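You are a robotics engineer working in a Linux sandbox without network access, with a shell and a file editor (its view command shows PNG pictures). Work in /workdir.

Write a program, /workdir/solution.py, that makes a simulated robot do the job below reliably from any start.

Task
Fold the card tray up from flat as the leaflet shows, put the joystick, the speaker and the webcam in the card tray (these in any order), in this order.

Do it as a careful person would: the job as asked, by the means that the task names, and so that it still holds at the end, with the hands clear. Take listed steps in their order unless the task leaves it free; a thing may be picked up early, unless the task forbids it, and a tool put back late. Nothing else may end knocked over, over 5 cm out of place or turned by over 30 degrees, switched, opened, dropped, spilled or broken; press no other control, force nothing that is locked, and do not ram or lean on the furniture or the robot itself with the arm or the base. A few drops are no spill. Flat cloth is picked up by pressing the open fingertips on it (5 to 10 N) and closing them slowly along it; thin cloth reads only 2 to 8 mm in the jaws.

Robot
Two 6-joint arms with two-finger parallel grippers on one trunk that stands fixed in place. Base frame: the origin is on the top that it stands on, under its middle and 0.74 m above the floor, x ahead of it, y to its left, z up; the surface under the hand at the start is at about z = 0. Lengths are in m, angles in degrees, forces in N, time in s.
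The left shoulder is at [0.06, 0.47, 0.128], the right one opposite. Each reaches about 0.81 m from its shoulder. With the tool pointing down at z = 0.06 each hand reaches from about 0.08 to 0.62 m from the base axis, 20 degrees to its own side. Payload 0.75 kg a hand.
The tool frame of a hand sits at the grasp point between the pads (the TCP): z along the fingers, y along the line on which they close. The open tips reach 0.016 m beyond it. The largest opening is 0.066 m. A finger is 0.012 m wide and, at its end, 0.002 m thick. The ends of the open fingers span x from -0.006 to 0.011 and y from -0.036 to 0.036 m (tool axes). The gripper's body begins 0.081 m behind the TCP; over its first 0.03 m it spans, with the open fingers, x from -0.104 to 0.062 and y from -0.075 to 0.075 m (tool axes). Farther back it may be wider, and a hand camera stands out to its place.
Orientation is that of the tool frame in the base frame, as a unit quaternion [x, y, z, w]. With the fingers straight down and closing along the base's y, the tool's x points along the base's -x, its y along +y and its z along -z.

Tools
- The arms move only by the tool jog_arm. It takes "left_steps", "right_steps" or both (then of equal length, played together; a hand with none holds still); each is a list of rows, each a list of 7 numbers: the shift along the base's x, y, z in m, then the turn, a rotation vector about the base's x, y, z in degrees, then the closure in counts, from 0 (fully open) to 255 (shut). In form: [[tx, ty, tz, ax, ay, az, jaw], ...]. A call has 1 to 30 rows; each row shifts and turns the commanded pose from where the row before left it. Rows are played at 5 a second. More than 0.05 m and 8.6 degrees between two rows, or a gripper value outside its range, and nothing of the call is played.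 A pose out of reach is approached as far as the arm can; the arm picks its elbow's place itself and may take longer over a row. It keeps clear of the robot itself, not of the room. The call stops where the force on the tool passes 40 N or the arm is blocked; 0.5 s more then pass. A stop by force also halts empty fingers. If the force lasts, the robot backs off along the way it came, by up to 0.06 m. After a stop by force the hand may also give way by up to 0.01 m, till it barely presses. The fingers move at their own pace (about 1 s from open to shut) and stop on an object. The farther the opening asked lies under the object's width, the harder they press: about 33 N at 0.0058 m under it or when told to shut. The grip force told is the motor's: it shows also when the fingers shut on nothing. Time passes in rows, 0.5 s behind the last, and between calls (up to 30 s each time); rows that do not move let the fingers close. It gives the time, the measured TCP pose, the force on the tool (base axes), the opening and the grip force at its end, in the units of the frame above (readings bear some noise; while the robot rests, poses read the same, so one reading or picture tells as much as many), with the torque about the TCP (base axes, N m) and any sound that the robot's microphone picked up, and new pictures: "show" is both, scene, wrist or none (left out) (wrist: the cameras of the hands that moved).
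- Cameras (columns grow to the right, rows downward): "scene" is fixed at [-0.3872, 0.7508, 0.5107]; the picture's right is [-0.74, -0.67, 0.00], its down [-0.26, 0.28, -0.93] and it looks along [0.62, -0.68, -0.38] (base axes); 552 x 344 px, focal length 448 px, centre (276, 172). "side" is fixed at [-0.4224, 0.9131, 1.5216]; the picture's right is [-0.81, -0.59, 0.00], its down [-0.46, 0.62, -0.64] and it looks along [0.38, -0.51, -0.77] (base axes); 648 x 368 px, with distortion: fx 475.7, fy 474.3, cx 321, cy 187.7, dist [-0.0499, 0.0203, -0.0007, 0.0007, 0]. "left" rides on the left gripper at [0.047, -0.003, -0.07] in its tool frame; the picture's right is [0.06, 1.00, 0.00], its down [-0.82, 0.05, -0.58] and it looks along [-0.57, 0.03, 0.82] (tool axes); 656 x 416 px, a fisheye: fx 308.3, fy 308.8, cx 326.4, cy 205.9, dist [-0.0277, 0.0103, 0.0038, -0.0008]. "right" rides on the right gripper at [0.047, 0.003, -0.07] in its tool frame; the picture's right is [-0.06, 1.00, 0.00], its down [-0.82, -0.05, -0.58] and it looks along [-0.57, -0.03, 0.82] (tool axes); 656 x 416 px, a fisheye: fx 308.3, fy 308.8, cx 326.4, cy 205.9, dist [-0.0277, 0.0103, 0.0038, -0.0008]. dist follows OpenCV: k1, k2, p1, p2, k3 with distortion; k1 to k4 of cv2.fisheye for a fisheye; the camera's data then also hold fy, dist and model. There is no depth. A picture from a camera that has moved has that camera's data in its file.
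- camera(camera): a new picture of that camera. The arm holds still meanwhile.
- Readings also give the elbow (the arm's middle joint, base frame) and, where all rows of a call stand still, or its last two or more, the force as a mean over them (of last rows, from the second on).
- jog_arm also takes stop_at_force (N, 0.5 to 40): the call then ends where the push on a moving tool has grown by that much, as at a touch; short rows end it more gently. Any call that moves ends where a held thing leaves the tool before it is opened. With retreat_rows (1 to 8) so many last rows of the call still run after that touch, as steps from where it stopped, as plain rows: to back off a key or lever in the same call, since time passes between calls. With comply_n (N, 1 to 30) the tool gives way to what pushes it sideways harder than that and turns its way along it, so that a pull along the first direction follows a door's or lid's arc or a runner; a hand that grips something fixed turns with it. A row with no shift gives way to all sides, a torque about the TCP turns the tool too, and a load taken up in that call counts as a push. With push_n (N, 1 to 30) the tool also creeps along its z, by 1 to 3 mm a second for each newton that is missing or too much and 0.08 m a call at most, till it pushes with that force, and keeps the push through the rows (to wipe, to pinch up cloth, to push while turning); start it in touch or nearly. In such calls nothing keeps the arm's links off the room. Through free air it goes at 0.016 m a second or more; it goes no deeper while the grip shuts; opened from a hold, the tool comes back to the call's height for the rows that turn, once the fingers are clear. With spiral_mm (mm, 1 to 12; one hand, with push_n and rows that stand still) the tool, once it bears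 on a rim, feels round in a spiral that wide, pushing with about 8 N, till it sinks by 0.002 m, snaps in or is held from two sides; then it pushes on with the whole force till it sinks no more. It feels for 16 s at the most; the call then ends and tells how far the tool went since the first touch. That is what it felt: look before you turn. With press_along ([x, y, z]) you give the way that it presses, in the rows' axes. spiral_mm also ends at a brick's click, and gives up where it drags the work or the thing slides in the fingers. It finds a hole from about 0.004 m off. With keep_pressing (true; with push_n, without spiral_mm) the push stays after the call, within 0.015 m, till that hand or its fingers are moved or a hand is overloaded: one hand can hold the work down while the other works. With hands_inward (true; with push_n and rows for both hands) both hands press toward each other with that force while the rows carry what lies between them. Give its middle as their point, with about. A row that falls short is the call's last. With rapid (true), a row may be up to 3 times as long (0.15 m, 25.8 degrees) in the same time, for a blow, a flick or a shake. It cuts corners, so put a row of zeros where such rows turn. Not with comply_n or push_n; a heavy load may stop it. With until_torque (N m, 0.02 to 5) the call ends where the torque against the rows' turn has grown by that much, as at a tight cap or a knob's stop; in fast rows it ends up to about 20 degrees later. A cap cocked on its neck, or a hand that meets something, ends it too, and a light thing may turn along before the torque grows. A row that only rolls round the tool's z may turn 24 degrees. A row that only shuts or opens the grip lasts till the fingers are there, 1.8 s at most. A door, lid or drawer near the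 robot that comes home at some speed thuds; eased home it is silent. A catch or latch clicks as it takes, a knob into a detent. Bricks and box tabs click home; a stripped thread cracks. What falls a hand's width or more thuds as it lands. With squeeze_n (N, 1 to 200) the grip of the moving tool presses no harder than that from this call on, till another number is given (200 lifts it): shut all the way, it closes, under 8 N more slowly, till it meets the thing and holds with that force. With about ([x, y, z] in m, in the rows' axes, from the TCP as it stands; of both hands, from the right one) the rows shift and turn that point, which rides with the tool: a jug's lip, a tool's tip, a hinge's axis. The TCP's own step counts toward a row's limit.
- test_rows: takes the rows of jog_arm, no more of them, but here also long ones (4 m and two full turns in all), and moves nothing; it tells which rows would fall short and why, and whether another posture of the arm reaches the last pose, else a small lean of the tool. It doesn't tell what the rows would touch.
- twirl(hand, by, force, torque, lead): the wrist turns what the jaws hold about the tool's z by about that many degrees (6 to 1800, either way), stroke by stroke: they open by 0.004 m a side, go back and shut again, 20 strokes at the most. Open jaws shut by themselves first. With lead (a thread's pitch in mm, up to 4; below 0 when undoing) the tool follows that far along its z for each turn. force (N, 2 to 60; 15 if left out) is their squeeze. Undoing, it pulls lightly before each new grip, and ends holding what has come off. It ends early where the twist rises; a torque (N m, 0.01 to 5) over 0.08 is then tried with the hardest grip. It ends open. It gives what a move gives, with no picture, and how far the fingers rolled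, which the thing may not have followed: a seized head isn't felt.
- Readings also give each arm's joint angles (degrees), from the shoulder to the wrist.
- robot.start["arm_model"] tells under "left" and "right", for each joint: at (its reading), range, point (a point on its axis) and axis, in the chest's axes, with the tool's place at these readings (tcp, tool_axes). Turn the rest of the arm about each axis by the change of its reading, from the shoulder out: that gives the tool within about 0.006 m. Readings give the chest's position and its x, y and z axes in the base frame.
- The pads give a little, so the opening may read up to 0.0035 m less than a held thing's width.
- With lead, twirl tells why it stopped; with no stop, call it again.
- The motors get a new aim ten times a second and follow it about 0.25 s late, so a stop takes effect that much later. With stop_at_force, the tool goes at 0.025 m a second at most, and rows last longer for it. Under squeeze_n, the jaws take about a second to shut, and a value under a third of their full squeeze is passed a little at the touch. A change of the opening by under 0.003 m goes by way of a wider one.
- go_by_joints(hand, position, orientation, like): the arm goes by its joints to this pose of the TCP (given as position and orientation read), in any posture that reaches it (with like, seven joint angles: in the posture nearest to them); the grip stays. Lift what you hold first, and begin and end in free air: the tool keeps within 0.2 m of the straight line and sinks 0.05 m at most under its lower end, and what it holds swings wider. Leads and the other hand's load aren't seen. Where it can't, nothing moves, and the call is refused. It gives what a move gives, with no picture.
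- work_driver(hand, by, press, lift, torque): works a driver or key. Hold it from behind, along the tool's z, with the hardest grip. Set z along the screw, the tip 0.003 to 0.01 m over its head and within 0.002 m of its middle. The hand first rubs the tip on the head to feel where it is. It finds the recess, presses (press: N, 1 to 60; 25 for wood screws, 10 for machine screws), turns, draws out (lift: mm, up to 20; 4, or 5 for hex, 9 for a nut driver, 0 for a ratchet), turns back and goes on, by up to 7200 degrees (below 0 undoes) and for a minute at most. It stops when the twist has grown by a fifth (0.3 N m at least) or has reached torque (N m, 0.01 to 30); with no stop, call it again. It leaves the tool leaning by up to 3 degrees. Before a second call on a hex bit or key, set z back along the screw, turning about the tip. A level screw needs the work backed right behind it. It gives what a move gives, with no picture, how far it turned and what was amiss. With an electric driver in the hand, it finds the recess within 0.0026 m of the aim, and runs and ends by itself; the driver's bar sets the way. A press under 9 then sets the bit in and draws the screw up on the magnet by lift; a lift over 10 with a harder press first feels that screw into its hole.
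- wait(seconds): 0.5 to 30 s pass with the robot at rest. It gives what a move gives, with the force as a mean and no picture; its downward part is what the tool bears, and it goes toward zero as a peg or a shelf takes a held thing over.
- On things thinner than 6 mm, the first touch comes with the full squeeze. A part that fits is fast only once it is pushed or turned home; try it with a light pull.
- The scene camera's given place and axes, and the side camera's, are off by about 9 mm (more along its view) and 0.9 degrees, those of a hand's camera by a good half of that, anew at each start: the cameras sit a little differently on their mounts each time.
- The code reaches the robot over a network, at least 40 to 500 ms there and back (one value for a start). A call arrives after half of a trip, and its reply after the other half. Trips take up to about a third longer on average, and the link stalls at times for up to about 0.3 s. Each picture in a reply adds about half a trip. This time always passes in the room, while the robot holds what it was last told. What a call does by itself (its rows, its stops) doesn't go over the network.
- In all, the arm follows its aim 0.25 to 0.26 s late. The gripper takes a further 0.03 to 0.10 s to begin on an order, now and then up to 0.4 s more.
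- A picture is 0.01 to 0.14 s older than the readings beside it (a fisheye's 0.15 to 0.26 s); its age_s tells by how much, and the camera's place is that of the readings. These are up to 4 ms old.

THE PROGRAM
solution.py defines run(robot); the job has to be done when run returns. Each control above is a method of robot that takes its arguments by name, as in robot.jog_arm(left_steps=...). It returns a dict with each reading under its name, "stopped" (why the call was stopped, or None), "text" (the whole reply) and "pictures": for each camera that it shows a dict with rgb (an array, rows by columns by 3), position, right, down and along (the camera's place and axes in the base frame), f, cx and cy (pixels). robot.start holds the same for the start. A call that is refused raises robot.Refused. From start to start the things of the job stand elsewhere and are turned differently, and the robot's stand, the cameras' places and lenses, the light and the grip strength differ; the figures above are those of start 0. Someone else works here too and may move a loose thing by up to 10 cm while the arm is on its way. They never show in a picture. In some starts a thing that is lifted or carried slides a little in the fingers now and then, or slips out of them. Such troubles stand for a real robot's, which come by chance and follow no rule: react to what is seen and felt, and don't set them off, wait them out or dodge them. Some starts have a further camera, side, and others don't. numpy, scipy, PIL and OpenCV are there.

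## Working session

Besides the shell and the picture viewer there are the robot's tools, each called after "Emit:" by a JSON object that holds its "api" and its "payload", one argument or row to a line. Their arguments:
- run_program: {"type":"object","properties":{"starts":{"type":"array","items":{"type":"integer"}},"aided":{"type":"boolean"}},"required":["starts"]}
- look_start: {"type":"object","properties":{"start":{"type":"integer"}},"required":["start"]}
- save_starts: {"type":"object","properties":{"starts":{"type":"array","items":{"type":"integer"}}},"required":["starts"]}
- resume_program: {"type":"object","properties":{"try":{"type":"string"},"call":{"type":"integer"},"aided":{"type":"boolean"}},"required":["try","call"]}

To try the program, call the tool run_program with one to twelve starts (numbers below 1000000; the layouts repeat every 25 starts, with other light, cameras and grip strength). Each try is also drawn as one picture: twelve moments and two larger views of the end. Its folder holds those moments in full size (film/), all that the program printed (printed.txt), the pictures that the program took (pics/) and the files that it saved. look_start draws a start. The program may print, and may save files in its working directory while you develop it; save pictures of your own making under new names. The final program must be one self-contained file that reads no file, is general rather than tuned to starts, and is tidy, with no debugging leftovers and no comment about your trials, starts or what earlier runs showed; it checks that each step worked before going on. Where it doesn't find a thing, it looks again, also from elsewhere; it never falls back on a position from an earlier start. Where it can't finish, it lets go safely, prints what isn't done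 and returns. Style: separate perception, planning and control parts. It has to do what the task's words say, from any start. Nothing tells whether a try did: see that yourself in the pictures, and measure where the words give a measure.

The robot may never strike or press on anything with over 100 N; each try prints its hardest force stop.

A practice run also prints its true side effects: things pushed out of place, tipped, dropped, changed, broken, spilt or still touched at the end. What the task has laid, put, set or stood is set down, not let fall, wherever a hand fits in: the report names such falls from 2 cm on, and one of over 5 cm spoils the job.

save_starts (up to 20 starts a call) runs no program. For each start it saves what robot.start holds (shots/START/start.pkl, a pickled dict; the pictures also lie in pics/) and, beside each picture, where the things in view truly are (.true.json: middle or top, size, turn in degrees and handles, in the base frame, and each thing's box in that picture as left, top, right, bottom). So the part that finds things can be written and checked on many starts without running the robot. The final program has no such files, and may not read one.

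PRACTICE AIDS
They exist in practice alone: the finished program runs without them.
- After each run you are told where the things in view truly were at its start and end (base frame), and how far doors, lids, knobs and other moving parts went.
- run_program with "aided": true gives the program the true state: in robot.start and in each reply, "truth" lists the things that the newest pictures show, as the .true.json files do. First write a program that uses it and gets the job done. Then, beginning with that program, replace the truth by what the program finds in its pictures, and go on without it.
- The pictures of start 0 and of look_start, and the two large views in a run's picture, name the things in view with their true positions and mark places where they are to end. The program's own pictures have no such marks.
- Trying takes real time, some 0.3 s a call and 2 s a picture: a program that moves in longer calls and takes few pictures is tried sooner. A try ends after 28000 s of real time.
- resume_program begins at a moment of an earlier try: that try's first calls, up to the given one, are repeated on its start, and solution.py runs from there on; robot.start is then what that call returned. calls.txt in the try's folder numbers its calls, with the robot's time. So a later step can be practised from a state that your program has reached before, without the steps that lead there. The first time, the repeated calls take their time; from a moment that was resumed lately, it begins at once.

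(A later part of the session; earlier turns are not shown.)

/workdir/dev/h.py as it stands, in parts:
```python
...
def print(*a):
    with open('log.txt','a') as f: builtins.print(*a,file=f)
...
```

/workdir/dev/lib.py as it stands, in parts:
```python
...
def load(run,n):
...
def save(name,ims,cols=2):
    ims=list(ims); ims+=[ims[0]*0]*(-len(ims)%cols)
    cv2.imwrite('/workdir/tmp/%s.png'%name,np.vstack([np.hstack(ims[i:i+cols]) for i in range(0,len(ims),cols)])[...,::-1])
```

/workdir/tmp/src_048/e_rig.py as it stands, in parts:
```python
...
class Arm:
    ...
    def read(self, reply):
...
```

```bash
cd /workdir && sed -n 1,300p src/f_plan.py
```

```text
# ---------------------------------------------------------------------------
# Planning: the hands' ways. Plain numbers in this part are mm, degrees and N.
# ---------------------------------------------------------------------------

OTHER = {'left': 'right', 'right': 'left'}
INNER, MIDDLE, OUTER = -1, 0, 1     # the finger nearer to the tray's middle, the line between, the farther one
SAFE_HEIGHT = 115
OPEN = 66
WALL_RAISED, WALL_GRIPS, WALL_STANDS, EAR_IN = 9, 60, 72, 66      # the least angles that serve the next move
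EDGE_RAISED = 7


@dataclass
class Step:
    """A stretch of a hand's way. What is left out stays as it was, save the push."""
    pose: np.ndarray = None
    opening: float = None
    push: np.ndarray = None
    speed: float = 0.18
    rows: int = 1


def hand_axes(hand, tilt=0.0, lean=0.0, yaw=0.0):
    """Fingers down and closing along x; tilted to point away from the arm, leant about y, turned about z."""
    s = SIGN[hand]
    return turn(Z, s * yaw) @ turn(X, -s * tilt) @ turn(Y, lean) @ tool_axes(-Z, s * X)


def direction(degrees):
    return np.array([np.cos(np.radians(degrees)), np.sin(np.radians(degrees))])


def rest_pose(hand):
    return pose(hand_axes(hand), (0.16, SIGN[hand] * 0.24, 0.2))


def survey_poses(hand, centre):
    """Poses from which a hand's camera sees the flat card in many ways."""
    near = [((-0.01, 0.11, 0.09), 0, 20, -25), ((0.01, 0.08, 0.12), 32, -14, -20)]
    far = [((0.08, 0.21, 0.12), 24, 0, 30), ((0.02, 0.22, 0.13), 0, -12, 20)]
    stations = [near[0], far[0], near[1], far[1]] if hand == 'left' else [far[0], near[0], far[1], near[1]]
    return [pose(hand_axes(hand, *angles), (centre[0] + x, centre[1] + SIGN[hand] * y, z))
            for (x, y, z), *angles in stations]


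def overview_pose(hand, card, attempt=0):
    """A pose over a hand's own end of the card, from which its camera sees all of the card."""
    x, y, z = ((0, 165, 165), (15, 190, 215), (-15, 175, 135), (0, 230, 250))[attempt]
    return card.frame @ pose(hand_axes(hand), np.array([x, SIGN[hand] * y, z]) * MM)


def rise(tool):
    """Straight up, till the fingertips are above every part of the card."""
    return Step(moved(tool, np.r_[0, 0, max(0, SAFE_HEIGHT * MM - apply(tool, TIP)[2]), 0, 0, 0]), speed=0.12)


def press_pose(hand, card, x=0, y=40, tilt=25, height=0):
    """Both fingertips on the tray's floor, y toward the hand's own end."""
    point = np.array([x, SIGN[hand] * y, 1.5 + height]) * MM
    return card.frame @ tool_at(point, hand_axes(hand, tilt), TIP + X * TIP_HALF_WIDTH)


def press_down(hand, card, opening=50, force=23, **where):
    return [Step(press_pose(hand, card, height=SAFE_HEIGHT, **where), opening * MM),
            Step(press_pose(hand, card, height=10, **where), speed=0.12),
            Step(press_pose(hand, card, **where), speed=0.04), Step(push=-Z * force, rows=2)]


class Section:
    """An upright plane across a crease, along which a hand closes: u runs outward from the crease, z up."""

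    def __init__(self, card, origin, outward, axes, tilted=False):
        self.origin = apply(card.frame, np.r_[origin, 0] * MM)
        self.outward = card.frame[:3, :3] @ outward
        self.axes = card.frame[:3, :3] @ axes
        self.side = np.sign(self.axes[:, 1] @ self.outward)
        self.corner = X * TIP_HALF_WIDTH * tilted

    def step(self, finger, point, roll=0, opening=0, **how):
        """A fingertip to a point (u, z), with the hand rolled toward the tray's middle."""
        place = self.origin + (self.outward * point[0] + Z * point[1]) * MM
        R = turn(np.cross(self.outward, Z), roll) @ self.axes
        return Step(tool_at(place, R, fingertip(finger * self.side, opening * MM) + self.corner), opening * MM, **how)

    def tip(self, arm, finger):
        offset = apply(arm.tool, fingertip(finger * self.side, arm.width) + self.corner) - self.origin
        return np.array([offset @ self.outward, offset[2]]) / MM


def wall_section(card, wall, hand, y, tilt):
    sx = WALL_SIGN[wall]
    return Section(card, (sx * 66, SIGN[hand] * y), X * sx, hand_axes(hand, tilt), True)


def end_section(card, end, y=95.8):
    return Section(card, (0, SIGN[end] * y), Y * SIGN[end], tool_axes(-Z, Y))


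class Pinch:
    """Raises a flat panel: one fingertip stands just inside its crease, the other lifts its edge by friction."""
    BITE = 9    # how much narrower than the panel the fingers are told to close

    def __init__(self, section, length, inset, roll=0.0):
        self.section, self.length, self.inset, self.roll = section, length, inset, roll

    def span(self, roll):
        """The opening at which the outer finger still meets the edge."""
        angle = roll + np.degrees(np.arcsin(self.inset / self.length * np.sin(np.radians(roll))))
        return np.linalg.norm(direction(angle) * self.length + (self.inset, 0))

    def holds(self, width):
        return width / MM > self.span(self.roll) - self.BITE + 2.5

    def slid_to(self, width):
        """The same pinch, with the inner finger as near to the crease as the grip's width tells."""
        return Pinch(self.section, self.length, min(self.inset, width / MM + 1.5 - self.length), self.roll)

    def over(self, height, **how):
        return self.section.step(INNER, (-self.inset, height), self.roll, OPEN, **how)

    def land(self, force):
        return [self.over(1.5, speed=0.03), Step(push=-Z * force, rows=2)]

    def hold(self, roll, force, rows=1):
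        step = self.section.step(INNER, (-self.inset, 1.5), roll, self.span(roll), push=-Z * force, rows=rows)
        return replace(step, opening=step.opening - self.BITE * MM)

    def lift(self, roll, force):
        return [self.hold(r, force) for r in np.linspace(self.roll, roll, int(np.ceil((roll - self.roll) / 2.5)) + 1)[1:]]

    def let_go(self, roll, width):
        opening = min(OPEN, width / MM + 8)
        return [self.section.step(INNER, (-self.inset, z), r, opening, **how)
                for z, r, how in ((2.5, roll, {'rows': 2}), (5, roll, {'rows': 2}), (60, roll * 0.4, {'speed': 0.08}))]


def wall_pinches(card, wall, attempt=0):
    """The upright hand that starts a long wall, and the tilted one that takes it over, with their pinches."""
    first = 'left' if wall == 'back' else 'right'
    inset, roll, taking_roll = ((16.3, -1.5, 1), (13.5, -2.3, -0.5), (11, -0.8, 2), (15, -3.2, 0.3))[attempt % 4]
    return {first: Pinch(wall_section(card, wall, first, 82, 3), 47.2, inset, roll),
            OTHER[first]: Pinch(wall_section(card, wall, OTHER[first], 75, 32), 47.2, 14, taking_roll)}


def flap_pinch(card, end, attempt=0):
    return Pinch(end_section(card, end, 142.7), 50.7, 12.8, (-1.5, -2.3, -0.8)[attempt % 3])


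class WallPush:
    """One hand's outer finger gets under a raised long wall and folds it over; the other holds the floor."""
    OPENING = 45

    def __init__(self, card, wall):
        self.hand = 'right' if wall == 'back' else 'left'
        self.section = wall_section(card, wall, self.hand, 40, 32)
        self.holder = dict(opening=36, x=-WALL_SIGN[wall] * 14, tilt=42)
        self.start = card.angle(wall)

    @staticmethod
    def contact(angle):
        face = direction(angle - 90) * 0.75 + (0, 0.75)
        if angle > 90:
            return face + direction(angle) * 34
        return np.maximum(face + direction(angle) * np.interp(angle, (50, 80), (44.2, 47.2)) - (0, 13), (-99, 3))

    def outside(self, height=3, **how):
        edge = 47.2 * direction(max(0, self.start - 12))[0]
        return self.section.step(OUTER, (edge + 5, height), 0, self.OPENING, **how)

    def at(self, angle):
        return self.section.step(OUTER, self.contact(angle), 0, self.OPENING, speed=0.05)

    def over(self, angle):
        return [self.outside(speed=0.08)] + [self.at(a) for a in np.linspace(self.start, angle, 17)]

    def back(self, angle):
        return [self.at(a) for a in np.arange(angle - 8, 75, -8)] + [self.section.step(OUTER, (14, 70), 0, self.OPENING)]

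    def reached(self, arm):
        u, z = self.section.tip(arm, OUTER)
        return np.degrees(np.arctan2(z - 0.75, u))


class EarPush:
    """A fingertip sweeps an ear inward, low on its outer face, and far enough for it to stay across the end."""
    OVERFOLD = 147
    HOLDER = dict(y=40, tilt=28, force=20)

    def __init__(self, card, end, wall):
        self.card, self.end, self.sx = card, end, WALL_SIGN[wall]
        self.start = min(card.angle(f'{end} {wall}'), 30) - 15
        self.lean = direction(card.angle(wall))[0]

    def at(self, angle, height=None, opening=None, **how):
        height = height or np.interp(angle, (-10, 45), (11, 21)) + 48 * self.lean * direction(np.clip(angle, 0, 90))[1]
        radius, clearance = np.interp(angle, (0, 60), (42, 46)), np.interp(angle, (90, 150), (1, 2.5))
        point = (66 + 21 * self.lean, 93.4) + direction(90 + angle) * radius + direction(angle) * clearance
        point[1] = point[1] if angle > 0 else 93.4 + np.interp(angle, (-20, 0), (25, 42))
        opening = (opening or np.interp(angle, (88, 112), (30, 4))) * MM
        R = (turn(Y, -self.sx * np.interp(angle, (85, 135), (0, 12)))
             @ hand_axes(self.end, np.interp(angle, (20, 90), (28, 38))))
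        tip = fingertip(np.sign(R[0, 1] * self.sx), opening) - X * TIP_HALF_WIDTH
        place = np.r_[point * (self.sx, SIGN[self.end]), height] * MM
        return Step(self.card.frame @ tool_at(place, R, tip), opening, **how)

    def above(self):
        return self.at(self.start, 70)

    def over(self):
        return ([self.above(), Step(rows=2), self.at(self.start, speed=0.08)]
                + [self.at(angle, speed=0.05) for angle in np.linspace(self.start, self.OVERFOLD, 19)[1:]])

    def back(self):
        return ([self.at(angle, opening=4, speed=0.06) for angle in np.arange(self.OVERFOLD - 10, 65, -10)]
                + [self.at(66, 70, 4)])


class Flap:
    """An end flap of outer wall, top and inner wall, and the ways of the hand on its side that fold it."""
    OUTER_WALL, TOP, INNER_WALL = 46.9, 4.7, 46.0
    RAMP = -28      # the roll at which the back of a finger slopes under an edge
    HOLDER = dict(tilt=26)

    def __init__(self, card, end):
        self.section = end_section(card, end)
        self.outer, self.top, self.inner = (card.angle(f'{end} {part}') for part in ('outer', 'top', 'inner'))
        self.fold = self.top + self.inner

    @property
    def closed(self):
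        return self.outer > 78 and self.fold > 125

    @property
    def creased(self):
        return self.fold > 36

    @property
    def edge(self):
        return (direction(self.outer) * self.OUTER_WALL + direction(self.outer + self.top) * self.TOP
                + direction(self.outer + self.fold) * self.INNER_WALL)

    @property
    def tip(self):
        """The part of the flap that lies farthest out."""
        return direction(self.outer) * self.OUTER_WALL if self.creased else self.edge

    def above(self):
        return self.section.step(INNER, (87, 70), -20)

    def outside(self, height, **how):
        return self.section.step(INNER, (self.tip[0] + 10, height), self.RAMP, **how)

    def carry(self, deeper):
        """The shut fingers push under the raised tip and carry it up till the outer wall stands."""
        lowest = 0.4 * min(self.tip[1], 15) - deeper
        reach, start = np.linalg.norm(self.tip), np.degrees(np.arctan2(self.tip[1], self.tip[0]))
        points = []
        for angle in np.arange(0, 81 - start, 5):
            u, z = direction(start + angle) * (reach - np.interp(angle, (0, 10, 30, 60), (7, 8, 4, 1)))
            points.append((u + 3, max(lowest, z - np.interp(angle, (0, 10, 50, 80), (10, 8, 14, 16)))))
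        points += [np.array(point) * reach / 97 for point in ((8, 80), (-10, 80))]
        return ([self.outside(40), self.outside(max(lowest, self.tip[1] - 10), speed=0.06)]
                + [self.section.step(INNER, point, self.RAMP, speed=0.04) for point in points])

    def leave(self):
        height = np.linalg.norm(self.tip) - 12
        return [self.section.step(INNER, point, self.RAMP, speed=0.08) for point in ((45, height), (70, 105))]

    def around(self, outer, pointing, back=0, opening=0, **how):
        """The jaws around the inner wall and the top, with their tips at the top's crease."""
        point = direction(outer) * (self.OUTER_WALL - 2) + (0, 0.75) + direction(pointing) * back
        return self.section.step(MIDDLE, point, pointing - 90, opening, **how)

    def straddle(self, back, **how):
        return self.around(self.outer, self.outer + self.fold, back, 40, **how)

    def crease(self):
        """The shut jaws bend the top's crease alone, which is stiffer than its neighbour till it has been bent."""
        return [self.around(self.outer - 5, 90, speed=0.03), self.around(35, 115, speed=0.03)]

    def release(self):
        return [self.around(42, 100, speed=0.05), Step(opening=40 * MM, rows=4), self.around(42, 95, 62, 40, speed=0.08)]

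    def on_inner_wall(self, outer, pointing, clear=0, **how):
        """The inner finger on the inner wall, with the hand rolled so that the other finger passes low outside."""
        pointing = min(pointing, 150)
        point = direction(outer) * 47.7 + direction(pointing) * 37 + direction(pointing - 90) * (2 + clear)
        return self.section.step(INNER, point, -42, 60, **how)

    def before_tuck(self, height=0):
        step = self.on_inner_wall(self.outer, self.outer + self.fold, 10)
        return replace(step, pose=moved(step.pose, np.r_[0, 0, height * MM, 0, 0, 0]))

    def between(self, inner, outer, force=0):
        """The two fingertips at two points."""
        u, z = np.subtract(outer, inner)
        return self.section.step(INNER, inner, np.degrees(np.arctan2(z, u)), np.hypot(u, z), push=-Z * force, speed=0.04)
```

```bash
cd /workdir && sed -n 301,560p src/f_plan.py
```

```text
    def pressing(self, outer, slope, backing, force=0):
        """The inner finger on the sloping inner wall, while the other backs the outer wall."""
        crease = direction(outer) * 47.6 - (self.TOP, 0)
        return self.between(crease + direction(180 + slope) * 33 + direction(90 + slope) * 2, backing, force)

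    def stand(self):
        """Stands the outer wall up by pushing on the inner wall, till the outer finger is behind it."""
        way = [self.on_inner_wall(a, a + self.fold + 10, speed=0.04) for a in np.linspace(min(self.outer, 70), 75, 4)]
        return [self.before_tuck()] + way + [self.pressing(80, -33, (9.5, 36)), self.pressing(84, -18, (5, 33)),
                                             self.pressing(86, 0, (3.5, 31), 2)]

    def roll_down(self):
        return [self.pressing(87, 14, (3, 28), 4), self.pressing(87, 30, (3, 24), 4)]

    def over_end(self):
        return replace(self.between((-40, 75), (10, 68)), speed=0.15)

    def lower(self):
        return [self.pressing(88, 45, (3, 20), 4), self.between((-19, 14), (2, 14), 2)]

    def clamp(self, height=13, **how):
        return replace(self.section.step(INNER, (-5.5, height), 0, 6, **how), opening=0.0)

    def unclamp(self):
        return [self.section.step(INNER, (-24, 10), 0, 40, rows=4)]


def on_end_wall(card, end, height=0, **how):
    """Both fingertips on the top of an end wall, over its tabs."""
    return Step(card.frame @ tool_at(np.array([0, SIGN[end] * 90, 49 + height]) * MM, hand_axes(end)), 50 * MM, **how)


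def wall_grip(card, wall, hand, height=28, **how):
    """The jaws around a standing long wall, which sets it upright, and by which the card is moved."""
    return Step(wall_section(card, wall, hand, 25, 20).step(MIDDLE, (1, height)).pose, **how)


def ears_in(card, end):
    return min(card.angle(f'{end} {wall}') for wall in WALL_SIGN) > EAR_IN or Flap(card, end).closed


def next_move(card, latched):
    """The next thing to do to the card, in the leaflet's order, and the part to do it to."""
    for wall in ('back', 'front'):
        if card.angle(wall) < WALL_STANDS - 14 * any(card.angle(f'{end} {wall}') > 30 for end in HANDS):
            return 'fold_wall' if card.angle(wall) > WALL_RAISED else 'raise_wall', wall
    for end in ('right', 'left'):
        if Flap(card, end).edge[1] < EDGE_RAISED and max(card.angle(f'{end} {wall}') for wall in WALL_SIGN) < 30:
            return 'raise_flap', end
    for end in ('left', 'right'):
        if not ears_in(card, end):
            return 'fold_ears', end
    for end in ('right', 'left'):
        flap = Flap(card, end)
        if flap.closed:
            if end not in latched:
                return 'seat_flap', end
        elif flap.outer < 26:
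            return 'stand_flap', end
        else:
            return 'tuck_flap' if flap.creased else 'crease_flap', end
    return None


# ---------------------------------------------------------------------------
# Planning: the parts
# ---------------------------------------------------------------------------

# Heights of the fingertips: to carry a part over the walls, to look at it, to grip it and to set it down.
CARRY_HEIGHT, HOVER_HEIGHT, GRIP_HEIGHT, SET_HEIGHT = 68, 47, 7, 3.5
SLOTS = [(0, 52 * MM), (0, 0), (0, -52 * MM)]
FOOTPRINT = np.array([40, 24]) * MM     # half of what a part and the fingers around it cover
WATCH_POSE = pose(hand_axes('left', 15), (0.2, 0.3, 0.2))


def search_poses():
    """Poses from which the right hand's camera looks down on the table beside the card."""
    places = ((0.18, -0.19), (0.22, -0.31), (0.1, -0.24), (0.3, -0.22), (0.2, -0.11), (0.03, -0.27), (0.33, -0.35))
    return [pose(hand_axes('right', -20), (x, y, 0.25)) for x, y in places]


def over_tray(card):
    """A pose from which the right hand's camera looks down on all of the tray's floor."""
    return card.frame @ tool_at((0, -0.055, 0.23), hand_axes('right', -14), np.array([47, 0, -70]) * MM)


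def beyond_tray(card, points):
    """How far points of the table lie outside the tray's walls."""
    local = apply(inverse(card.frame), np.c_[points, np.zeros(len(points))])
    return (np.abs(local[:, :2]) - (HALF_WIDTH, HALF_LENGTH)).max(axis=1)


def free_spot(card, litter):
    """The first free place of the row along the tray's middle, else the place that is least covered."""
    def covered(spot):
        return np.count_nonzero((np.abs(litter - spot) < FOOTPRINT).all(axis=1))

    grid = [(x * MM, y * MM) for x in (0, -8, 8, -16, 16) for y in sorted(range(-62, 63, 4), key=abs)]
    return apply(card.frame, (*min(SLOTS + grid, key=lambda spot: max(0, covered(spot) - 10)), 0))[:2]


@dataclass
class Grip:
    """How the right hand takes a part: the direction in which it closes (radians), its tilt and its opening."""
    yaw: float
    tilt: float
    opening: float

    def at(self, point, height, **how):
        R = hand_axes('right', self.tilt, yaw=-np.degrees(self.yaw))
        return Step(tool_at(np.r_[point, (height + 8) * MM], R, TIP - Z * 8 * MM), **how)

    def in_tray(self, card, spot, shoulder):
        """The grip turned square to the tray, and set upright as far as the arm needs to reach a spot."""
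        for tilt in np.linspace(self.tilt, 0, 5):
            grip = replace(self, yaw=card.place[2], tilt=tilt)
            if np.linalg.norm(apply(grip.at(spot, CARRY_HEIGHT).pose, -Z * WRIST_TO_TCP) - shoulder) < WRIST_REACH[1]:
                break
        return grip


def grips_for(part, others, card, room):
    """The ways to grip a part, those with the most room first."""
    options = []
    for (line, width), back, tilt in product(part.spans(), (0, np.pi), (0, -15, -28, 15)):
        grip = Grip(line - back, tilt, min(OPEN * MM, width + 22 * MM))
        T = grip.at(part.centre, GRIP_HEIGHT).pose
        tips, body = apply(T, [fingertip(side, grip.opening + 8 * MM) for side in (-1, 1)])[:, :2], apply(T, HAND_BODY)
        margins = [np.linalg.norm(tips - other.centre, axis=1).min() - max(other.look.size) / 2 * MM for other in others]
        margins += [(grip.opening - width) / 2, beyond_tray(card, tips).min() - 14 * MM, room.beside_leaflet(body) / 2,
                    np.linalg.norm(body[:, :2], axis=1).min() - TRUNK_RADIUS_HIGH - 10 * MM,
                    np.linalg.norm(body[:, :2] - room.shoulders['right'][:2], axis=1).min() - WAIST_RADIUS]
        if abs(grip.yaw) < np.radians(115):
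            lack = np.maximum(9 - np.array(margins) / MM, 0).sum()
            options.append((lack + 2 * abs(grip.yaw) + 0.2 * abs(tilt) + 0.1 * width / MM, grip))
    return [grip for _, grip in sorted(options, key=lambda option: option[0])]


def carry_way(grip, placing, start, spot):
    """From a part's place to above its spot, around the leaflet and the trunk."""
    corner = (spot[0], np.clip(start[1], -0.22, spot[1]))
    return [grip.at(start, CARRY_HEIGHT, speed=0.08), placing.at(corner, CARRY_HEIGHT, speed=0.12),
            placing.at(spot, CARRY_HEIGHT, speed=0.12)]


# ---------------------------------------------------------------------------
# Planning: where the card has to lie for each stage
# ---------------------------------------------------------------------------

HAND_BODY = np.array([(x, side * y, z) for side in (-1, 1) for x, y, z in (
    (22, 77, -78), (-22, 77, -78), (-108, 27, -92), (-108, 27, -135), (62, 35, -80))]) * MM
TRUNK_RADIUS_LOW, TRUNK_RADIUS_HIGH = 0.082, 0.043     # what fingertips and the rest of a hand keep from the trunk
TRUNK_RADIUS_PRESSING = 0.06                           # a hand that presses down is commanded lower, to the trunk's foot
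WRIST_REACH = (0.108, 0.602)                           # least from the waist's axis, most from the shoulder
WAIST_RADIUS = 0.1                                     # what a hand keeps from its own arm's base
LEAST_WRIST_BEND = 6                                   # a straighter wrist would have to spin
LEAFLET_SLOPE = np.tan(np.radians(56))
ROOM_NEEDED, ROOM_TO_SPARE = 5 * MM, 11 * MM


def holder_extremes(card, hand, **how):
    low = press_down(hand, card, **how)[2].pose
    return [(hand, Step(moved(low, np.r_[0, 0, height * MM, 0, 0, 0]), 0.05)) for height in (0, 40, 80, SAFE_HEIGHT)]


def wall_extremes(card, wall):
    push = WallPush(card, wall)
    steps = [(push.hand, push.outside()), (push.hand, push.at(150))] + holder_extremes(card, OTHER[push.hand], **push.holder)
    if card.angle(wall) < WALL_RAISED:
        (starter, first), (taker, second) = wall_pinches(card, wall).items()
        steps += [(starter, first.over(SAFE_HEIGHT)), (starter, first.over(0, push=-Z))]
        steps += [(taker, second.hold(roll, 0)) for roll in range(0, 31, 6)]
    return steps


def ear_extremes(card, end):
    pushes = [EarPush(card, end, wall) for wall in WALL_SIGN]
    return ([(end, push.at(angle, 12)) for push in pushes for angle in (push.start, 20, 60, push.OVERFOLD)]
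            + holder_extremes(card, OTHER[end], **EarPush.HOLDER))


def pinch_extremes(card, end):
    return [(end, step) for step in (flap_pinch(card, end).over(0), flap_pinch(card, end).hold(38, 0))]


def flap_extremes(card, end):
    flap = Flap(card, end)
    steps = (flap.outside(2), flap.around(35, 115), flap.on_inner_wall(40, 90), *flap.lower())
    return [(end, step) for step in steps] + holder_extremes(card, OTHER[end], **Flap.HOLDER)


def packing_extremes(card, hand):
    grip = Grip(card.place[2], 0, OPEN * MM)
    steps = [grip.at(apply(card.frame, (*slot, 0))[:2], height, opening=grip.opening)
             for slot in SLOTS for height in (SET_HEIGHT, 100)]
    return [(hand, step) for step in steps + [Step(over_tray(card), grip.opening)]]


class Room:
    """What is in the way of the card and the hands: the trunk, the leaflet, and whatever lies to the right."""

    def __init__(self, shoulders, leaflet, card):
        self.shoulders, self.leaflet = shoulders, leaflet
        self.right_bound = card_points(card)[:, 1].min()

    def beside_leaflet(self, points):
        """The least room that some points have before the leaflet's face or past its right end."""
        x, y, z = apply(inverse(self.leaflet), points).T
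        return np.maximum(z / LEAFLET_SLOPE - x, -y).min()

    def margins(self, places, card, steps):
        """For each place of the card, the least room left to it and to hands at these steps."""
        local = inverse(card.frame)
        frames = np.array([planar(*place)[:3].T for place in places])

        def spread(points):
            return np.c_[apply(local, points), np.ones(len(points))] @ frames

        def before_leaflet(points):
            return (points[..., 2] / LEAFLET_SLOPE - apply(inverse(self.leaflet), points)[..., 0]).min(axis=1)

        sheet = spread(card_points(card))
        margins = [before_leaflet(sheet) + 4 * MM, 4 * (sheet[..., 1].min(axis=1) - self.right_bound + 6 * MM)]
        for hand, step in steps:
            tips = spread(apply(step.pose, [fingertip(side, step.opening + 4 * MM) for side in (-1, 1)]))
            body = spread(apply(step.pose, HAND_BODY))
            wrist, tcp = np.moveaxis(spread(apply(step.pose, [-Z * WRIST_TO_TCP, 0 * Z])) - self.shoulders[hand], 1, 0)
            along = (tcp - wrist) / WRIST_TO_TCP
            trunk = TRUNK_RADIUS_HIGH if step.push is None else TRUNK_RADIUS_PRESSING
            margins += [before_leaflet(tips), before_leaflet(body), tips[..., 1].min(axis=1) - self.right_bound,
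                        np.linalg.norm(tips[..., :2], axis=-1).min(axis=1) - TRUNK_RADIUS_LOW,
                        np.linalg.norm(body[..., :2], axis=-1).min(axis=1) - trunk,
                        np.linalg.norm(wrist[:, :2], axis=1) - WRIST_REACH[0],
                        WRIST_REACH[1] - np.linalg.norm(wrist, axis=1),
                        np.linalg.norm((body - self.shoulders[hand])[..., :2], axis=-1).min(axis=1) - WAIST_RADIUS,
                        (wrist_bend(wrist, along) - LEAST_WRIST_BEND) * 2.5 * MM]
        return np.min(margins, axis=0)

    def better_place(self, card, steps, needed=ROOM_NEEDED):
        """The nearest place with ample room for these steps, or None where the card may stay."""
        now = self.margins([card.place], card, steps)[0]
        if now >= needed:
            return None
        places = np.array([(x, y, yaw) for x in np.arange(0.11, 0.235, 0.005) for y in np.arange(0, 0.185, 0.01)
                           for yaw in np.radians(np.arange(-14, 15, 2))])
        margins = self.margins(places, card, steps)
        way = np.linalg.norm((places - card.place) * (1, 1, 0.15), axis=1)
        best = np.argmax(np.minimum(margins, needed + ROOM_TO_SPARE) - 0.02 * way - 0.01 * np.abs(places[:, 2]))
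        return places[best] if margins[best] > now + 4 * MM else None
```

```bash
cd /workdir && cat src/g_job.py
```

```text
# ---------------------------------------------------------------------------
# Control: folding the tray
# ---------------------------------------------------------------------------

def survey(rig, attempt):
    """Finds the flat card and calibrates the arms on it, then finds the leaflet."""
    rig.move({hand: [Step(rest_pose(hand), FULL_OPENING)] for hand in HANDS}, squeeze=FULL_SQUEEZE)
    for hand in HANDS:
        rig.anchor(hand, rest_pose(hand))
    rig.move({hand: [Step(pose(hand_axes(hand), (0.16, SIGN[hand] * 0.19, 0.18 + 0.025 * attempt)))] for hand in HANDS},
             rest=3, show=True)
    views = [rig.view(hand) for hand in HANDS]
    card = search_card(views[attempt % 2], Card(np.array([0.18, 0.03, 0.0])), 0.16, 45)
    for poses in zip(*(survey_poses(hand, card.place) for hand in HANDS)):
        rig.move({hand: [Step(T)] for hand, T in zip(HANDS, poses)}, rest=3, show=True)
        views += [rig.view(hand) for hand in HANDS]
    sightings = []
    for view in views:
        fit = fit_card([view], card, np.full(15, 1e-6), np.r_[[0.02] * 3, [0.08] * 3], (45, 30, 16, 8, 4, 3))
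        if fit.matched > 50:
            sightings.append((view, fit.matches[0]))
    if min(sum(view.hand == hand for view, _ in sightings) for hand in HANDS) < 4:
        raise Failure('the flat card is not in sight')
    models, place, misfit = calibrate(rig.arms, sightings, card.place)
    if misfit > 1.2 + 0.4 * attempt:
        raise Failure('the views of the flat card do not agree')
    for hand, arm in rig.arms.items():
        arm.offsets, arm.mount = models[hand]
        arm.aim = arm.tool
    card = Card(place)
    leaflet = find_leaflet([replace(view, camera=rig.arms[view.hand].camera_at(view.joints)) for view in views], card)
    return card, Room({hand: arm.shoulder for hand, arm in rig.arms.items()}, leaflet, card)


class Folder:
    """Looks at the card, makes the next move that the leaflet asks for, and looks again."""
    MOST_TRIES = 8
    EXTREMES = {'raise_wall': wall_extremes, 'fold_wall': wall_extremes, 'fold_ears': ear_extremes,
                'raise_flap': pinch_extremes, 'stand_flap': flap_extremes, 'pack': packing_extremes}

    def __init__(self, rig, card, room):
        self.rig, self.card, self.room = rig, card, room
        self.tries, self.troubles = Counter(), Counter()
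        self.swept, self.latched = set(), set()

    def fold(self):
        self.inspect()
        while move := next_move(self.card, self.latched):
            name, part = move
            if self.tries[move] >= self.MOST_TRIES:
                raise Failure(f'could not {name.replace("_", " the ")} ({part})')
            try:
                self.make_room(name, part)
                getattr(self, name)(part, self.tries[move])
            except Failure as trouble:
                print(f'{name} {part}: {trouble}')
                self.troubles[move] += 1
                self.rig.recover()
            self.tries[move] += 1
            self.inspect(part)

    def go(self, hand, steps, **how):
        self.rig.move({hand: steps}, **how)

    def park(self, *hands, attempt=0, show=False):
        ways = {hand: [Step(), rise(self.rig.arms[hand].aim), Step(overview_pose(hand, self.card, attempt), OPEN * MM)]
                for hand in hands}
        self.rig.move(ways, squeeze=FULL_SQUEEZE, rest=2 * show, show=show)

    def inspect(self, part=None):
        """Reads the card from above with both hands, from other places if need be."""
        for attempt in range(4):
            try:
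                if self.rig.adrift:
                    self.park(*HANDS, attempt=attempt)
                    self.rig.anchor_adrift()
                self.park(*HANDS, attempt=attempt, show=True)
                card = read_card([self.rig.view(hand) for hand in HANDS], self.card, part)
            except Failure as trouble:
                print(f'looking at the card: {trouble}')
                if self.rig.adrift:
                    self.rig.recover()
            else:
                self.card = card.bent({ear: min(card.angle(ear), 0) for ear in EARS if ear not in self.swept})
                return
        raise GiveUp('the card cannot be made out')

    def sight(self, hand, step=None):
        """Finds the card anew in the picture of a hand near its work, which cancels that arm's errors there."""
        if step:
            self.go(hand, [step], squeeze=FULL_SQUEEZE, rest=2, show=True)
        self.card = refit_card(self.rig.view(hand), self.card)
        return self.card

    def hold_floor(self, hand, **how):
        self.go(hand, press_down(hand, self.card, **how), squeeze=FULL_SQUEEZE)

    def make_room(self, name, part):
        for _ in range(3 if name in self.EXTREMES else 0):
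            needed = ROOM_NEEDED + 6 * MM * self.troubles[name, part]
            place = self.room.better_place(self.card, self.EXTREMES[name](self.card, part), needed)
            if place is None:
                return
            self.slide(place)

    def grip_wall(self, hand, wall):
        self.go(hand, [wall_grip(self.card, wall, hand, 85, opening=44 * MM), wall_grip(self.card, wall, hand, speed=0.1)],
                squeeze=FULL_SQUEEZE)
        self.go(hand, [Step(opening=0.0)], squeeze=14, rest=4)

    def straighten(self, hand, wall):
        """Sets a long wall upright, which lowers its ears to where a flap can pass over them."""
        self.grip_wall(hand, wall)
        self.go(hand, [Step(opening=30 * MM, rows=3), wall_grip(self.card, wall, hand, 85)], squeeze=FULL_SQUEEZE)
        self.card = self.card.bent({wall: 86})

    def slide(self, place):
        """Moves the card over the table: by its back wall once that stands, else under two fingertips."""
        hand = 'left' if self.card.place[1] + place[1] > 0.04 else 'right'
        goal = Card(place, self.card.angles)
        aside = {OTHER[hand]: [Step(overview_pose(OTHER[hand], goal), speed=0.08)]}
        if self.card.angle('back') > WALL_GRIPS:
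            self.grip_wall(hand, 'back')
            self.rig.move({hand: [wall_grip(goal, 'back', hand, speed=0.06)], **aside}, rest=1)
            self.rig.settle([hand], 1.5 * MM, 1)
            self.go(hand, [Step(opening=30 * MM, rows=3)], squeeze=FULL_SQUEEZE)
        else:
            self.hold_floor(hand, force=11)
            drag = np.r_[unit(place[:2] - self.card.place[:2] + 1e-6) * 7, -11]
            self.rig.move({hand: [Step(push=drag), Step(press_pose(hand, goal), push=drag, speed=0.05)], **aside}, rest=1)
        self.card = goal
        self.inspect()

    def pinch(self, hand, pinch, force, squeeze):
        self.go(hand, pinch.land(force))
        self.go(hand, [pinch.hold(pinch.roll, force, rows=3)], squeeze=squeeze, rest=3)

    def raise_wall(self, wall, attempt):
        """The upright hand lifts the edge a little; the tilted one, which has room to roll, takes it over."""
        rig = self.rig
        rig.move({hand: [pinch.over(SAFE_HEIGHT), pinch.over(55)]
                  for hand, pinch in wall_pinches(self.card, wall, attempt).items()},
                 squeeze=FULL_SQUEEZE, rest=2, show=True)
        pinches = {hand: wall_pinches(self.sight(hand), wall, attempt)[hand] for hand in wall_pinches(self.card, wall)}
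        (starter, first), (taker, second) = pinches.items()
        rig.move({hand: [pinch.over(9.5, speed=0.06)] for hand, pinch in pinches.items()}, rest=1)
        rig.settle(HANDS, 1.2 * MM, 2)
        self.pinch(starter, first, 18, 7)
        self.go(starter, first.lift(3.5, 18), rest=1)
        holds = first.holds(rig.arms[starter].width)
        if holds:
            force = 23 if wall == 'back' else 17
            self.pinch(taker, second, force, 12)
            second = second.slid_to(rig.arms[taker].width)
            self.go(taker, [second.hold(second.roll, force)], rest=2)
        self.go(starter, first.let_go(3.5, rig.arms[starter].width), squeeze=FULL_SQUEEZE)
        if holds:
            self.go(taker, second.lift(30, 14), squeeze=12, rest=8)
            self.go(taker, second.let_go(30, rig.arms[taker].width), squeeze=FULL_SQUEEZE)
            self.card = self.card.bent({wall: 15})

    def fold_wall(self, wall, attempt):
        overfold = {'back': 149, 'front': 144}[wall] + min(attempt, 2) * 4
        push = WallPush(self.card, wall)
        push = WallPush(self.sight(push.hand, push.outside(70)), wall)
        self.hold_floor(OTHER[push.hand], **push.holder)
        self.go(push.hand, push.over(overfold), rest=1)
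        aim = overfold
        for _ in range(2):
            aim += np.clip(overfold - push.reached(self.rig.arms[push.hand]), -10, 10)
            self.go(push.hand, [push.at(aim)], rest=1)
        self.rig.wait(6)
        self.go(push.hand, push.back(overfold))
        self.card = self.card.bent({wall: 85})

    def fold_ears(self, end, attempt):
        walls = [wall for wall in WALL_SIGN if self.card.angle(f'{end} {wall}') < EAR_IN + 6]
        self.sight(end, EarPush(self.card, end, walls[0]).above())
        self.hold_floor(OTHER[end], **EarPush.HOLDER)
        for wall in walls:
            if wall != walls[0]:
                self.sight(end, EarPush(self.card, end, wall).above())
            push = EarPush(self.card, end, wall)
            self.swept.add(f'{end} {wall}')
            self.go(end, push.over())
            self.rig.wait(5)
            self.go(end, push.back())
            self.card = self.card.bent({f'{end} {wall}': 80})

    def bend_flap(self, end, *angles):
        self.card = self.card.bent(flap_angles(end, angles))

    def raise_flap(self, end, attempt):
        roll = 26 if ears_in(self.card, end) else 34 + 2 * min(attempt, 2)
        pinch = flap_pinch(self.sight(end, flap_pinch(self.card, end).over(55)), end, attempt)
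        self.go(end, [pinch.over(9, speed=0.06)], rest=1)
        self.rig.settle([end], 1.2 * MM, 2)
        self.pinch(end, pinch, 18, 7)
        self.go(end, pinch.lift(roll, 18), rest=8)
        self.go(end, pinch.let_go(roll, self.rig.arms[end].width), squeeze=FULL_SQUEEZE)
        self.bend_flap(end, 0, 1, 11)

    def stand_flap(self, end, attempt):
        flap = Flap(self.card, end)
        if flap.edge[1] < (12 if attempt > 1 else EDGE_RAISED - 2) and not flap.creased:
            self.raise_flap(end, attempt)
        flap = Flap(self.sight(end, Flap(self.card, end).above()), end)
        self.hold_floor(OTHER[end], **Flap.HOLDER)
        self.go(end, flap.carry(min(attempt, 3)))
        self.rig.wait(2)
        self.go(end, flap.leave())
        self.bend_flap(end, 45, flap.top + 3, flap.inner + 3)

    def crease_flap(self, end, attempt):
        flap = Flap(self.sight(end, Flap(self.card, end).straddle(62)), end)
        self.go(end, [flap.straddle(62), flap.straddle(15, speed=0.06), flap.straddle(0, speed=0.04)], rest=1)
        self.rig.settle([end], 1 * MM, 2)
        self.go(end, [Step(opening=0.0)], squeeze=25, rest=6)
        self.go(end, flap.crease(), rest=1)
        self.rig.wait(3)
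        self.go(end, flap.release(), squeeze=FULL_SQUEEZE)
        self.bend_flap(end, 38, 44, 10)

    def tuck_flap(self, end, attempt):
        self.latched.discard(end)
        flap = Flap(self.card, end)
        if attempt % 3 == 2 and flap.outer + flap.fold < 125:
            return self.crease_flap(end, attempt)
        if not Flap(self.card, OTHER[end]).closed:
            for wall in WALL_SIGN:
                self.straighten(OTHER[end], wall)
        flap = Flap(self.sight(end, Flap(self.card, end).before_tuck(40)), end)
        self.hold_floor(OTHER[end], **Flap.HOLDER)
        self.go(end, flap.stand())
        self.park(OTHER[end])
        self.go(end, flap.roll_down(), rest=1)
        if flap.section.tip(self.rig.arms[end], INNER)[1] > 41:
            raise Failure('the inner wall did not go down')
        self.latch(end, flap)

    def seat_flap(self, end, attempt):
        flap = Flap(self.sight(end, Flap(self.card, end).over_end()), end)
        self.go(end, [flap.over_end()])
        self.latch(end, flap)

    def latch(self, end, flap):
        """Clamps the inner wall to the outer one and presses both down, till the tabs click into their slots."""
        clicks = self.rig.clicks
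        try:
            self.go(end, flap.lower())
            self.go(end, [flap.clamp(rows=4)], squeeze=FULL_SQUEEZE, rest=4)
            self.go(end, [flap.clamp(11, push=-Z * 22, rows=4)], squeeze=14, rest=6)
            self.go(end, [Step(rows=2)] + flap.unclamp(), squeeze=FULL_SQUEEZE, rest=2)
            self.bend_flap(end, 89.5, 88, 92)
            self.go(end, [rise(self.rig.arms[end].aim)])
            self.sight(end, on_end_wall(self.card, end, 45))
            self.go(end, [on_end_wall(self.card, end, 5, speed=0.1), on_end_wall(self.card, end, speed=0.03),
                          Step(push=-Z * 25, rows=4)], rest=6)
        finally:
            if self.rig.clicks > clicks:
                self.latched.add(end)


# ---------------------------------------------------------------------------
# Control: packing the parts
# ---------------------------------------------------------------------------

class Packer:
    """Puts the parts into the folded tray with the right hand, one by one, looking before and after each."""
    MOST_TRIES = 12

    def __init__(self, rig, folder):
        self.rig, self.folder, self.arm = rig, folder, rig.arms['right']
        self.missing = set(PART_NAMES)
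        self.tries = Counter()

    @property
    def card(self):
        return self.folder.card

    def pack(self):
        for _ in range(self.MOST_TRIES):
            try:
                self.folder.make_room('pack', 'right')
                top = self.look_inside()
                if not self.missing:
                    return
                self.move_part(self.look_outside(top), free_spot(self.card, top.litter(self.card)))
            except Failure as trouble:
                print(f'packing: {trouble}')
                self.rig.recover()
                self.folder.inspect()
        raise Failure('too many tries')

    def go(self, steps, **how):
        self.rig.move({'right': steps}, **how)

    def look(self, steps):
        self.go(steps, squeeze=FULL_SQUEEZE, rest=3, show=True)
        return self.rig.view('right')

    def look_from(self, T):
        return self.look([rise(self.arm.aim), Step(T, OPEN * MM)])

    def parts_in(self, top, looks, inside):
        """The missing parts that a view shows inside the tray, or outside it."""
        parts = top.parts([look for look in looks if look.name in self.missing])
        return {name: part for name, part in parts.items() if (beyond_tray(self.card, [part.centre])[0] < 0) == inside}

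    def look_inside(self):
        if not np.allclose(self.rig.arms['left'].aim, WATCH_POSE):
            self.rig.move({'left': [Step(WATCH_POSE, OPEN * MM)]})
        view = self.look_from(over_tray(self.card))
        self.folder.card = refit_card(view, self.card)
        top, self.missing = TopView(view), set(PART_NAMES)
        for looks in (UPRIGHT, TOPPLED):
            self.missing -= set(self.parts_in(top, [look for look in looks if self.tries[look.name]], True))
        return top

    def look_outside(self, top):
        tops, parts = [top], {}
        for T in search_poses():
            with suppress(Failure):
                tops.append(TopView(self.look_from(T)))
                parts.update(self.parts_in(tops[-1], UPRIGHT, False))
            if len(parts) == len(self.missing):
                return parts
        for looks, top in product((UPRIGHT, TOPPLED), tops):
            parts = {**self.parts_in(top, looks, False), **parts}
        if not parts:
            raise Failure('no part is in sight')
        return parts

    def move_part(self, parts, spot):
        name = min(parts, key=lambda name: (self.tries[name], -np.linalg.norm(parts[name].centre - self.arm.shoulder[:2])))
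        self.tries[name] += 1
        part, grip = self.approach(parts.pop(name), parts.values(), spot)
        self.go([grip.at(part.centre, GRIP_HEIGHT, speed=0.05)], rest=1)
        if apply(self.arm.tool, TIP)[2] > (GRIP_HEIGHT + 7) * MM:
            raise Failure(f'the fingers did not get down beside the {name}')
        self.go([Step(opening=0.0)], squeeze=22, rest=6)
        placing = grip.in_tray(self.card, spot, self.arm.shoulder)
        try:
            self.carry(carry_way(grip, placing, part.centre, spot))
            self.check_tray()
        except Failure:
            self.rig.anchor_adrift()
            self.carry([grip.at(part.centre, CARRY_HEIGHT, speed=0.08)])
            self.set_down(grip, part.centre, GRIP_HEIGHT - 1)
            raise
        self.set_down(placing, spot, SET_HEIGHT)

    def approach(self, part, others, spot):
        """Comes to a halt just over a part, following it if it has been moved meanwhile."""
        for _ in range(4):
            grip = self.choose_grip(part, others, spot)
            view = self.look([grip.at(part.centre, 75, opening=grip.opening), grip.at(part.centre, HOVER_HEIGHT, speed=0.1)])
            seen = TopView(view).parts([part.look]).get(part.look.name)
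            if seen is None:
                break
            turned = min((np.arcsin(np.sin(2 * (line - grip.yaw))) / 2 for line, _ in seen.spans()), key=abs)
            shift, part = np.linalg.norm(seen.centre - part.centre), seen
            if shift < 12 * MM and abs(turned) < np.radians(16):
                grip = replace(grip, yaw=grip.yaw + turned * (not part.look.round))
                self.go([grip.at(part.centre, HOVER_HEIGHT - 4, speed=0.05)], rest=1)
                self.rig.settle(['right'], 1.5 * MM, 2)
                return part, grip
        raise Failure(f'the {part.look.name} is not where it was')

    def choose_grip(self, part, others, spot):
        for grip in grips_for(part, others, self.card, self.folder.room)[:40]:
            way = carry_way(grip, grip.in_tray(self.card, spot, self.arm.shoulder), part.centre, spot)
            if self.rig.can_reach('right', [grip.at(part.centre, 75), grip.at(part.centre, 0, speed=0.06)] + way):
                return grip
        raise Failure(f'the {part.look.name} is out of reach')

    def check_tray(self):
        """The left hand makes sure that the tray has not been moved while the right hand was away."""
        refit_card(self.rig.view('left'), self.card)

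    def carry(self, steps, **how):
        if self.arm.width > 8 * MM:
            self.go(steps, carrying=True, **how)
        if self.arm.width <= 8 * MM:
            raise Failure('the part is not in the hand')

    def set_down(self, grip, point, height):
        self.carry([grip.at(point, height + 10, speed=0.06), grip.at(point, height, speed=0.025)], rest=2)
        self.go([Step(opening=min(OPEN * MM, self.arm.width + 14 * MM), rows=4)], squeeze=FULL_SQUEEZE)
        self.go([grip.at(point, 75, speed=0.08)])


# ---------------------------------------------------------------------------
# Control: the job
# ---------------------------------------------------------------------------

def find_work(rig):
    for attempt in range(4):
        try:
            return survey(rig, attempt)
        except (Failure, rig.robot.Refused) as trouble:
            print(f'looking for the card: {trouble}')
            if rig.adrift:
                rig.recover()
    raise GiveUp('the card cannot be made out')


def withdraw(rig):
    """Takes the hands clear of the work."""
    rig.deadline = np.inf
    for _ in range(2):
        try:
            return rig.move({hand: [rise(arm.aim), Step(rest_pose(hand), FULL_OPENING)] for hand, arm in rig.arms.items()})
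        except Failure:
            rig.recover()


def run(robot):
    rig, packer = Rig(robot), None
    try:
        folder = Folder(rig, *find_work(rig))
        folder.fold()
        packer = Packer(rig, folder)
        packer.pack()
    except (Failure, GiveUp) as reason:
        left = f'not in the tray: {", ".join(sorted(packer.missing))}' if packer else 'the tray is not folded and packed'
        print(f'Not done ({reason}); {left}.')
        rig.deadline = np.inf
        rig.recover()
    withdraw(rig)
```

```bash
cd /workdir && awk '$2>=355 && $2<=400' runs/048_start122/moves.txt; grep -n "fold_ears left\|stopped" runs/048_start122/log.txt | cut -c1-600; grep -n "" runs/048_start122/calls.txt | awk -F: '$1>=120 && $1<=135' | cut -c1-200; cat dev/y6.py; cat dev/lib.py | head -40
```

```text
118 355 l 1 e [-1. -1. -1.] F [ 4. -7. -2.] w29.7 g0 
120 361 l 1 e [-1. -0.  2.] F [ 1. -6.  1.] w29.8 g0 
121 365 r 4 e [-2.  1.  1.] F [-1.  0. 17.] w49.1 g0 
130 388 l 2 e [0. 1. 0.] F [ 0. -1.  4.] w43.7 g0 
131 391 l 1 e [-1.  2. -2.] F [ 0. -0.  3.] w0.7 g33 
134 396 l 1 e [-1.  1. -0.] F [-0.  3. -1.] w29.8 g0 
29:358 fold_ears left 0 call 119 v51
30:  >> stopped in row 26 (left hand): the force on the tool passed its limit at 41 N (the reading
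31:fold_ears left: stopped in row 26 (left hand): the force on the tool passed its limit at 41 N (the readings are from after the stop); the commanded pose is now the measured one
35:400 fold_ears left 1 call 135 v56
120:120 360.8 s jog_arm
121:121 364.7 s jog_arm
122:122 370.6 s jog_arm
123:123 373.1 s jog_arm
124:124 374.1 s jog_arm
125:125 376.6 s jog_arm
126:126 377.5 s jog_arm
127:127 378.5 s go_by_joints
128:128 379.6 s go_by_joints
129:129 382.4 s jog_arm
130:130 387.7 s jog_arm
131:131 391.4 s jog_arm
132:132 393.0 s jog_arm
133:133 394.2 s jog_arm
134:134 396.4 s jog_arm
135:135 399.6 s jog_arm
Folder.fold=Folder.inspect
import sys,os,pickle,glob,json,time
_s=''.join(open('/workdir/src/%s.py'%n).read() for n in 'a_base b_card b2_arm c_picture d_fit d2_read d3_scene f_plan e_rig'.split() if os.path.exists('/workdir/src/%s.py'%n))
exec(compile(_s,'/workdir/tmp/all.py','exec')); open('/workdir/tmp/all.py','w').write(_s)
np.set_printoptions(precision=1,suppress=True,linewidth=200)
def tname(c):
    return 'card tray '+(c+' wall' if c in('front','back') or c.endswith(('outer','inner')) else c.replace('top','wall top') if c.endswith('top') else c+' ear')
GAINS={}
def load(run,n):
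    d=pickle.load(open(glob.glob('/workdir/runs/%s/v%03d.pkl'%(run,n))[0],'rb'))
    if (run,d['hand']) not in GAINS: GAINS[run,d['hand']]=Picture(pickle.load(open(glob.glob('/workdir/runs/%s/v%03d.pkl'%(run,1+(d['hand']=='right')))[0],'rb'))['pic']).table_gains()
    v=View(Picture(d['pic'],GAINS[run,d['hand']]),d['camera'],d['hand'],d['joints'],d['opening']); T=d['truth']; v.truth=T; v.fresh=d['fresh']; v.raw=np.array(d['pic']['rgb']); v.d=d
    c=T.get('card tray')
    if c:
        yaw=np.radians(c['yaw']+90); i=T.get('card tray inside')
        p=np.array(c['centre'][:2])+0.004*np.array([np.cos(yaw),np.sin(yaw)])
        v.card=Card(np.r_[p,yaw],np.array([T.get(tname(k),{}).get('now',0.0) for k in CREASES],float))
    return v
def draw(v,card,camera=None,im=None,col=(255,0,0),s=1):
    im=cv2.resize(v.raw,None,fx=s,fy=s,interpolation=cv2.INTER_CUBIC) if im is None else im; P=panel_poses(card.angles); C=inverse(v.camera if camera is None else camera)
    for p in PANELS: cv2.polylines(im,[np.int32(((v.picture.project(apply(C@card.frame@P[p.name],p.rim))+.5)*s-.5)*8)],True,col,1,cv2.LINE_AA,shift=3)
    return im
def save(name,ims,cols=2):
    ims=list(ims); ims+=[ims[0]*0]*(-len(ims)%cols)
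    cv2.imwrite('/workdir/tmp/%s.png'%name,np.vstack([np.hstack(ims[i:i+cols]) for i in range(0,len(ims),cols)])[...,::-1])
```

```bash
cd /workdir && sed -n 26,37p runs/048_start122/log.txt | cut -c1-250; cat > tmp/q1.py <<'E'
exec(open('/workdir/dev/lib.py').read())
vs=[load('048_start122',n) for n in (49,51,52,53)]
save('q',[v.raw for v in vs])
for v in vs: print(v.hand,v.d['time'])
E
python3 tmp/q1.py; ls runs/048_start122/film runs/048_start122/pics | head -30
```

```text
    -> [183.5 118.    0.2] (184 118 y0) f=86 b=85 lf=-10 lb=-7 rf=-10 rb=-8 li=22 ri=16 
343 slide [160. 120.   0.] call 114 v49
    -> [160.9 118.    0.3] (161 118 y0) f=86 b=86 lf=-10 lb=-7 rf=-10 rb=-8 li=22 ri=16 
358 fold_ears left 0 call 119 v51
  >> stopped in row 26 (left hand): the force on the tool passed its limit at 41 N (the reading
fold_ears left: stopped in row 26 (left hand): the force on the tool passed its limit at 41 N (the readings are from after the stop); the commanded pose is now the measured one
    -> [175.  108.3  -9.7] (175 108 y-10) f=87 b=85 lf=-8 rf=-10 rb=-8 li=17 ri=16 
382 slide [145. 110.  -4.] call 129 v54
    -> [145.  107.9  -3.7] (145 108 y-4) f=86 b=86 lf=-8 lb=-3 rf=-10 rb=-8 li=17 ri=16 
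400 fold_ears left 1 call 135 v56
    -> [144.2 107.   -3.5] (144 107 y-3) f=80 b=80 lf=86 lb=85 rf=-10 rb=-8 li=17 ri=17 
442 slide [135.  70.  12.] call 145 v60
left 357.9
left 360.8
left 382.4
right 382.4
runs/048_start122/film:
00_0s.png
01_29s.png
02_76s.png
03_106s.png
04_151s.png
05_191s.png
06_272s.png
07_348s.png
08_436s.png
09_551s.png
10_765s.png
11_859s.png

runs/048_start122/pics:
000_left.json
000_left.png
000_right.json
000_right.png
000_scene.json
000_scene.png
000_side.json
000_side.png
005_left.json
005_left.png
005_right.json
005_right.png
006_left.json
006_left.png
006_right.json
```

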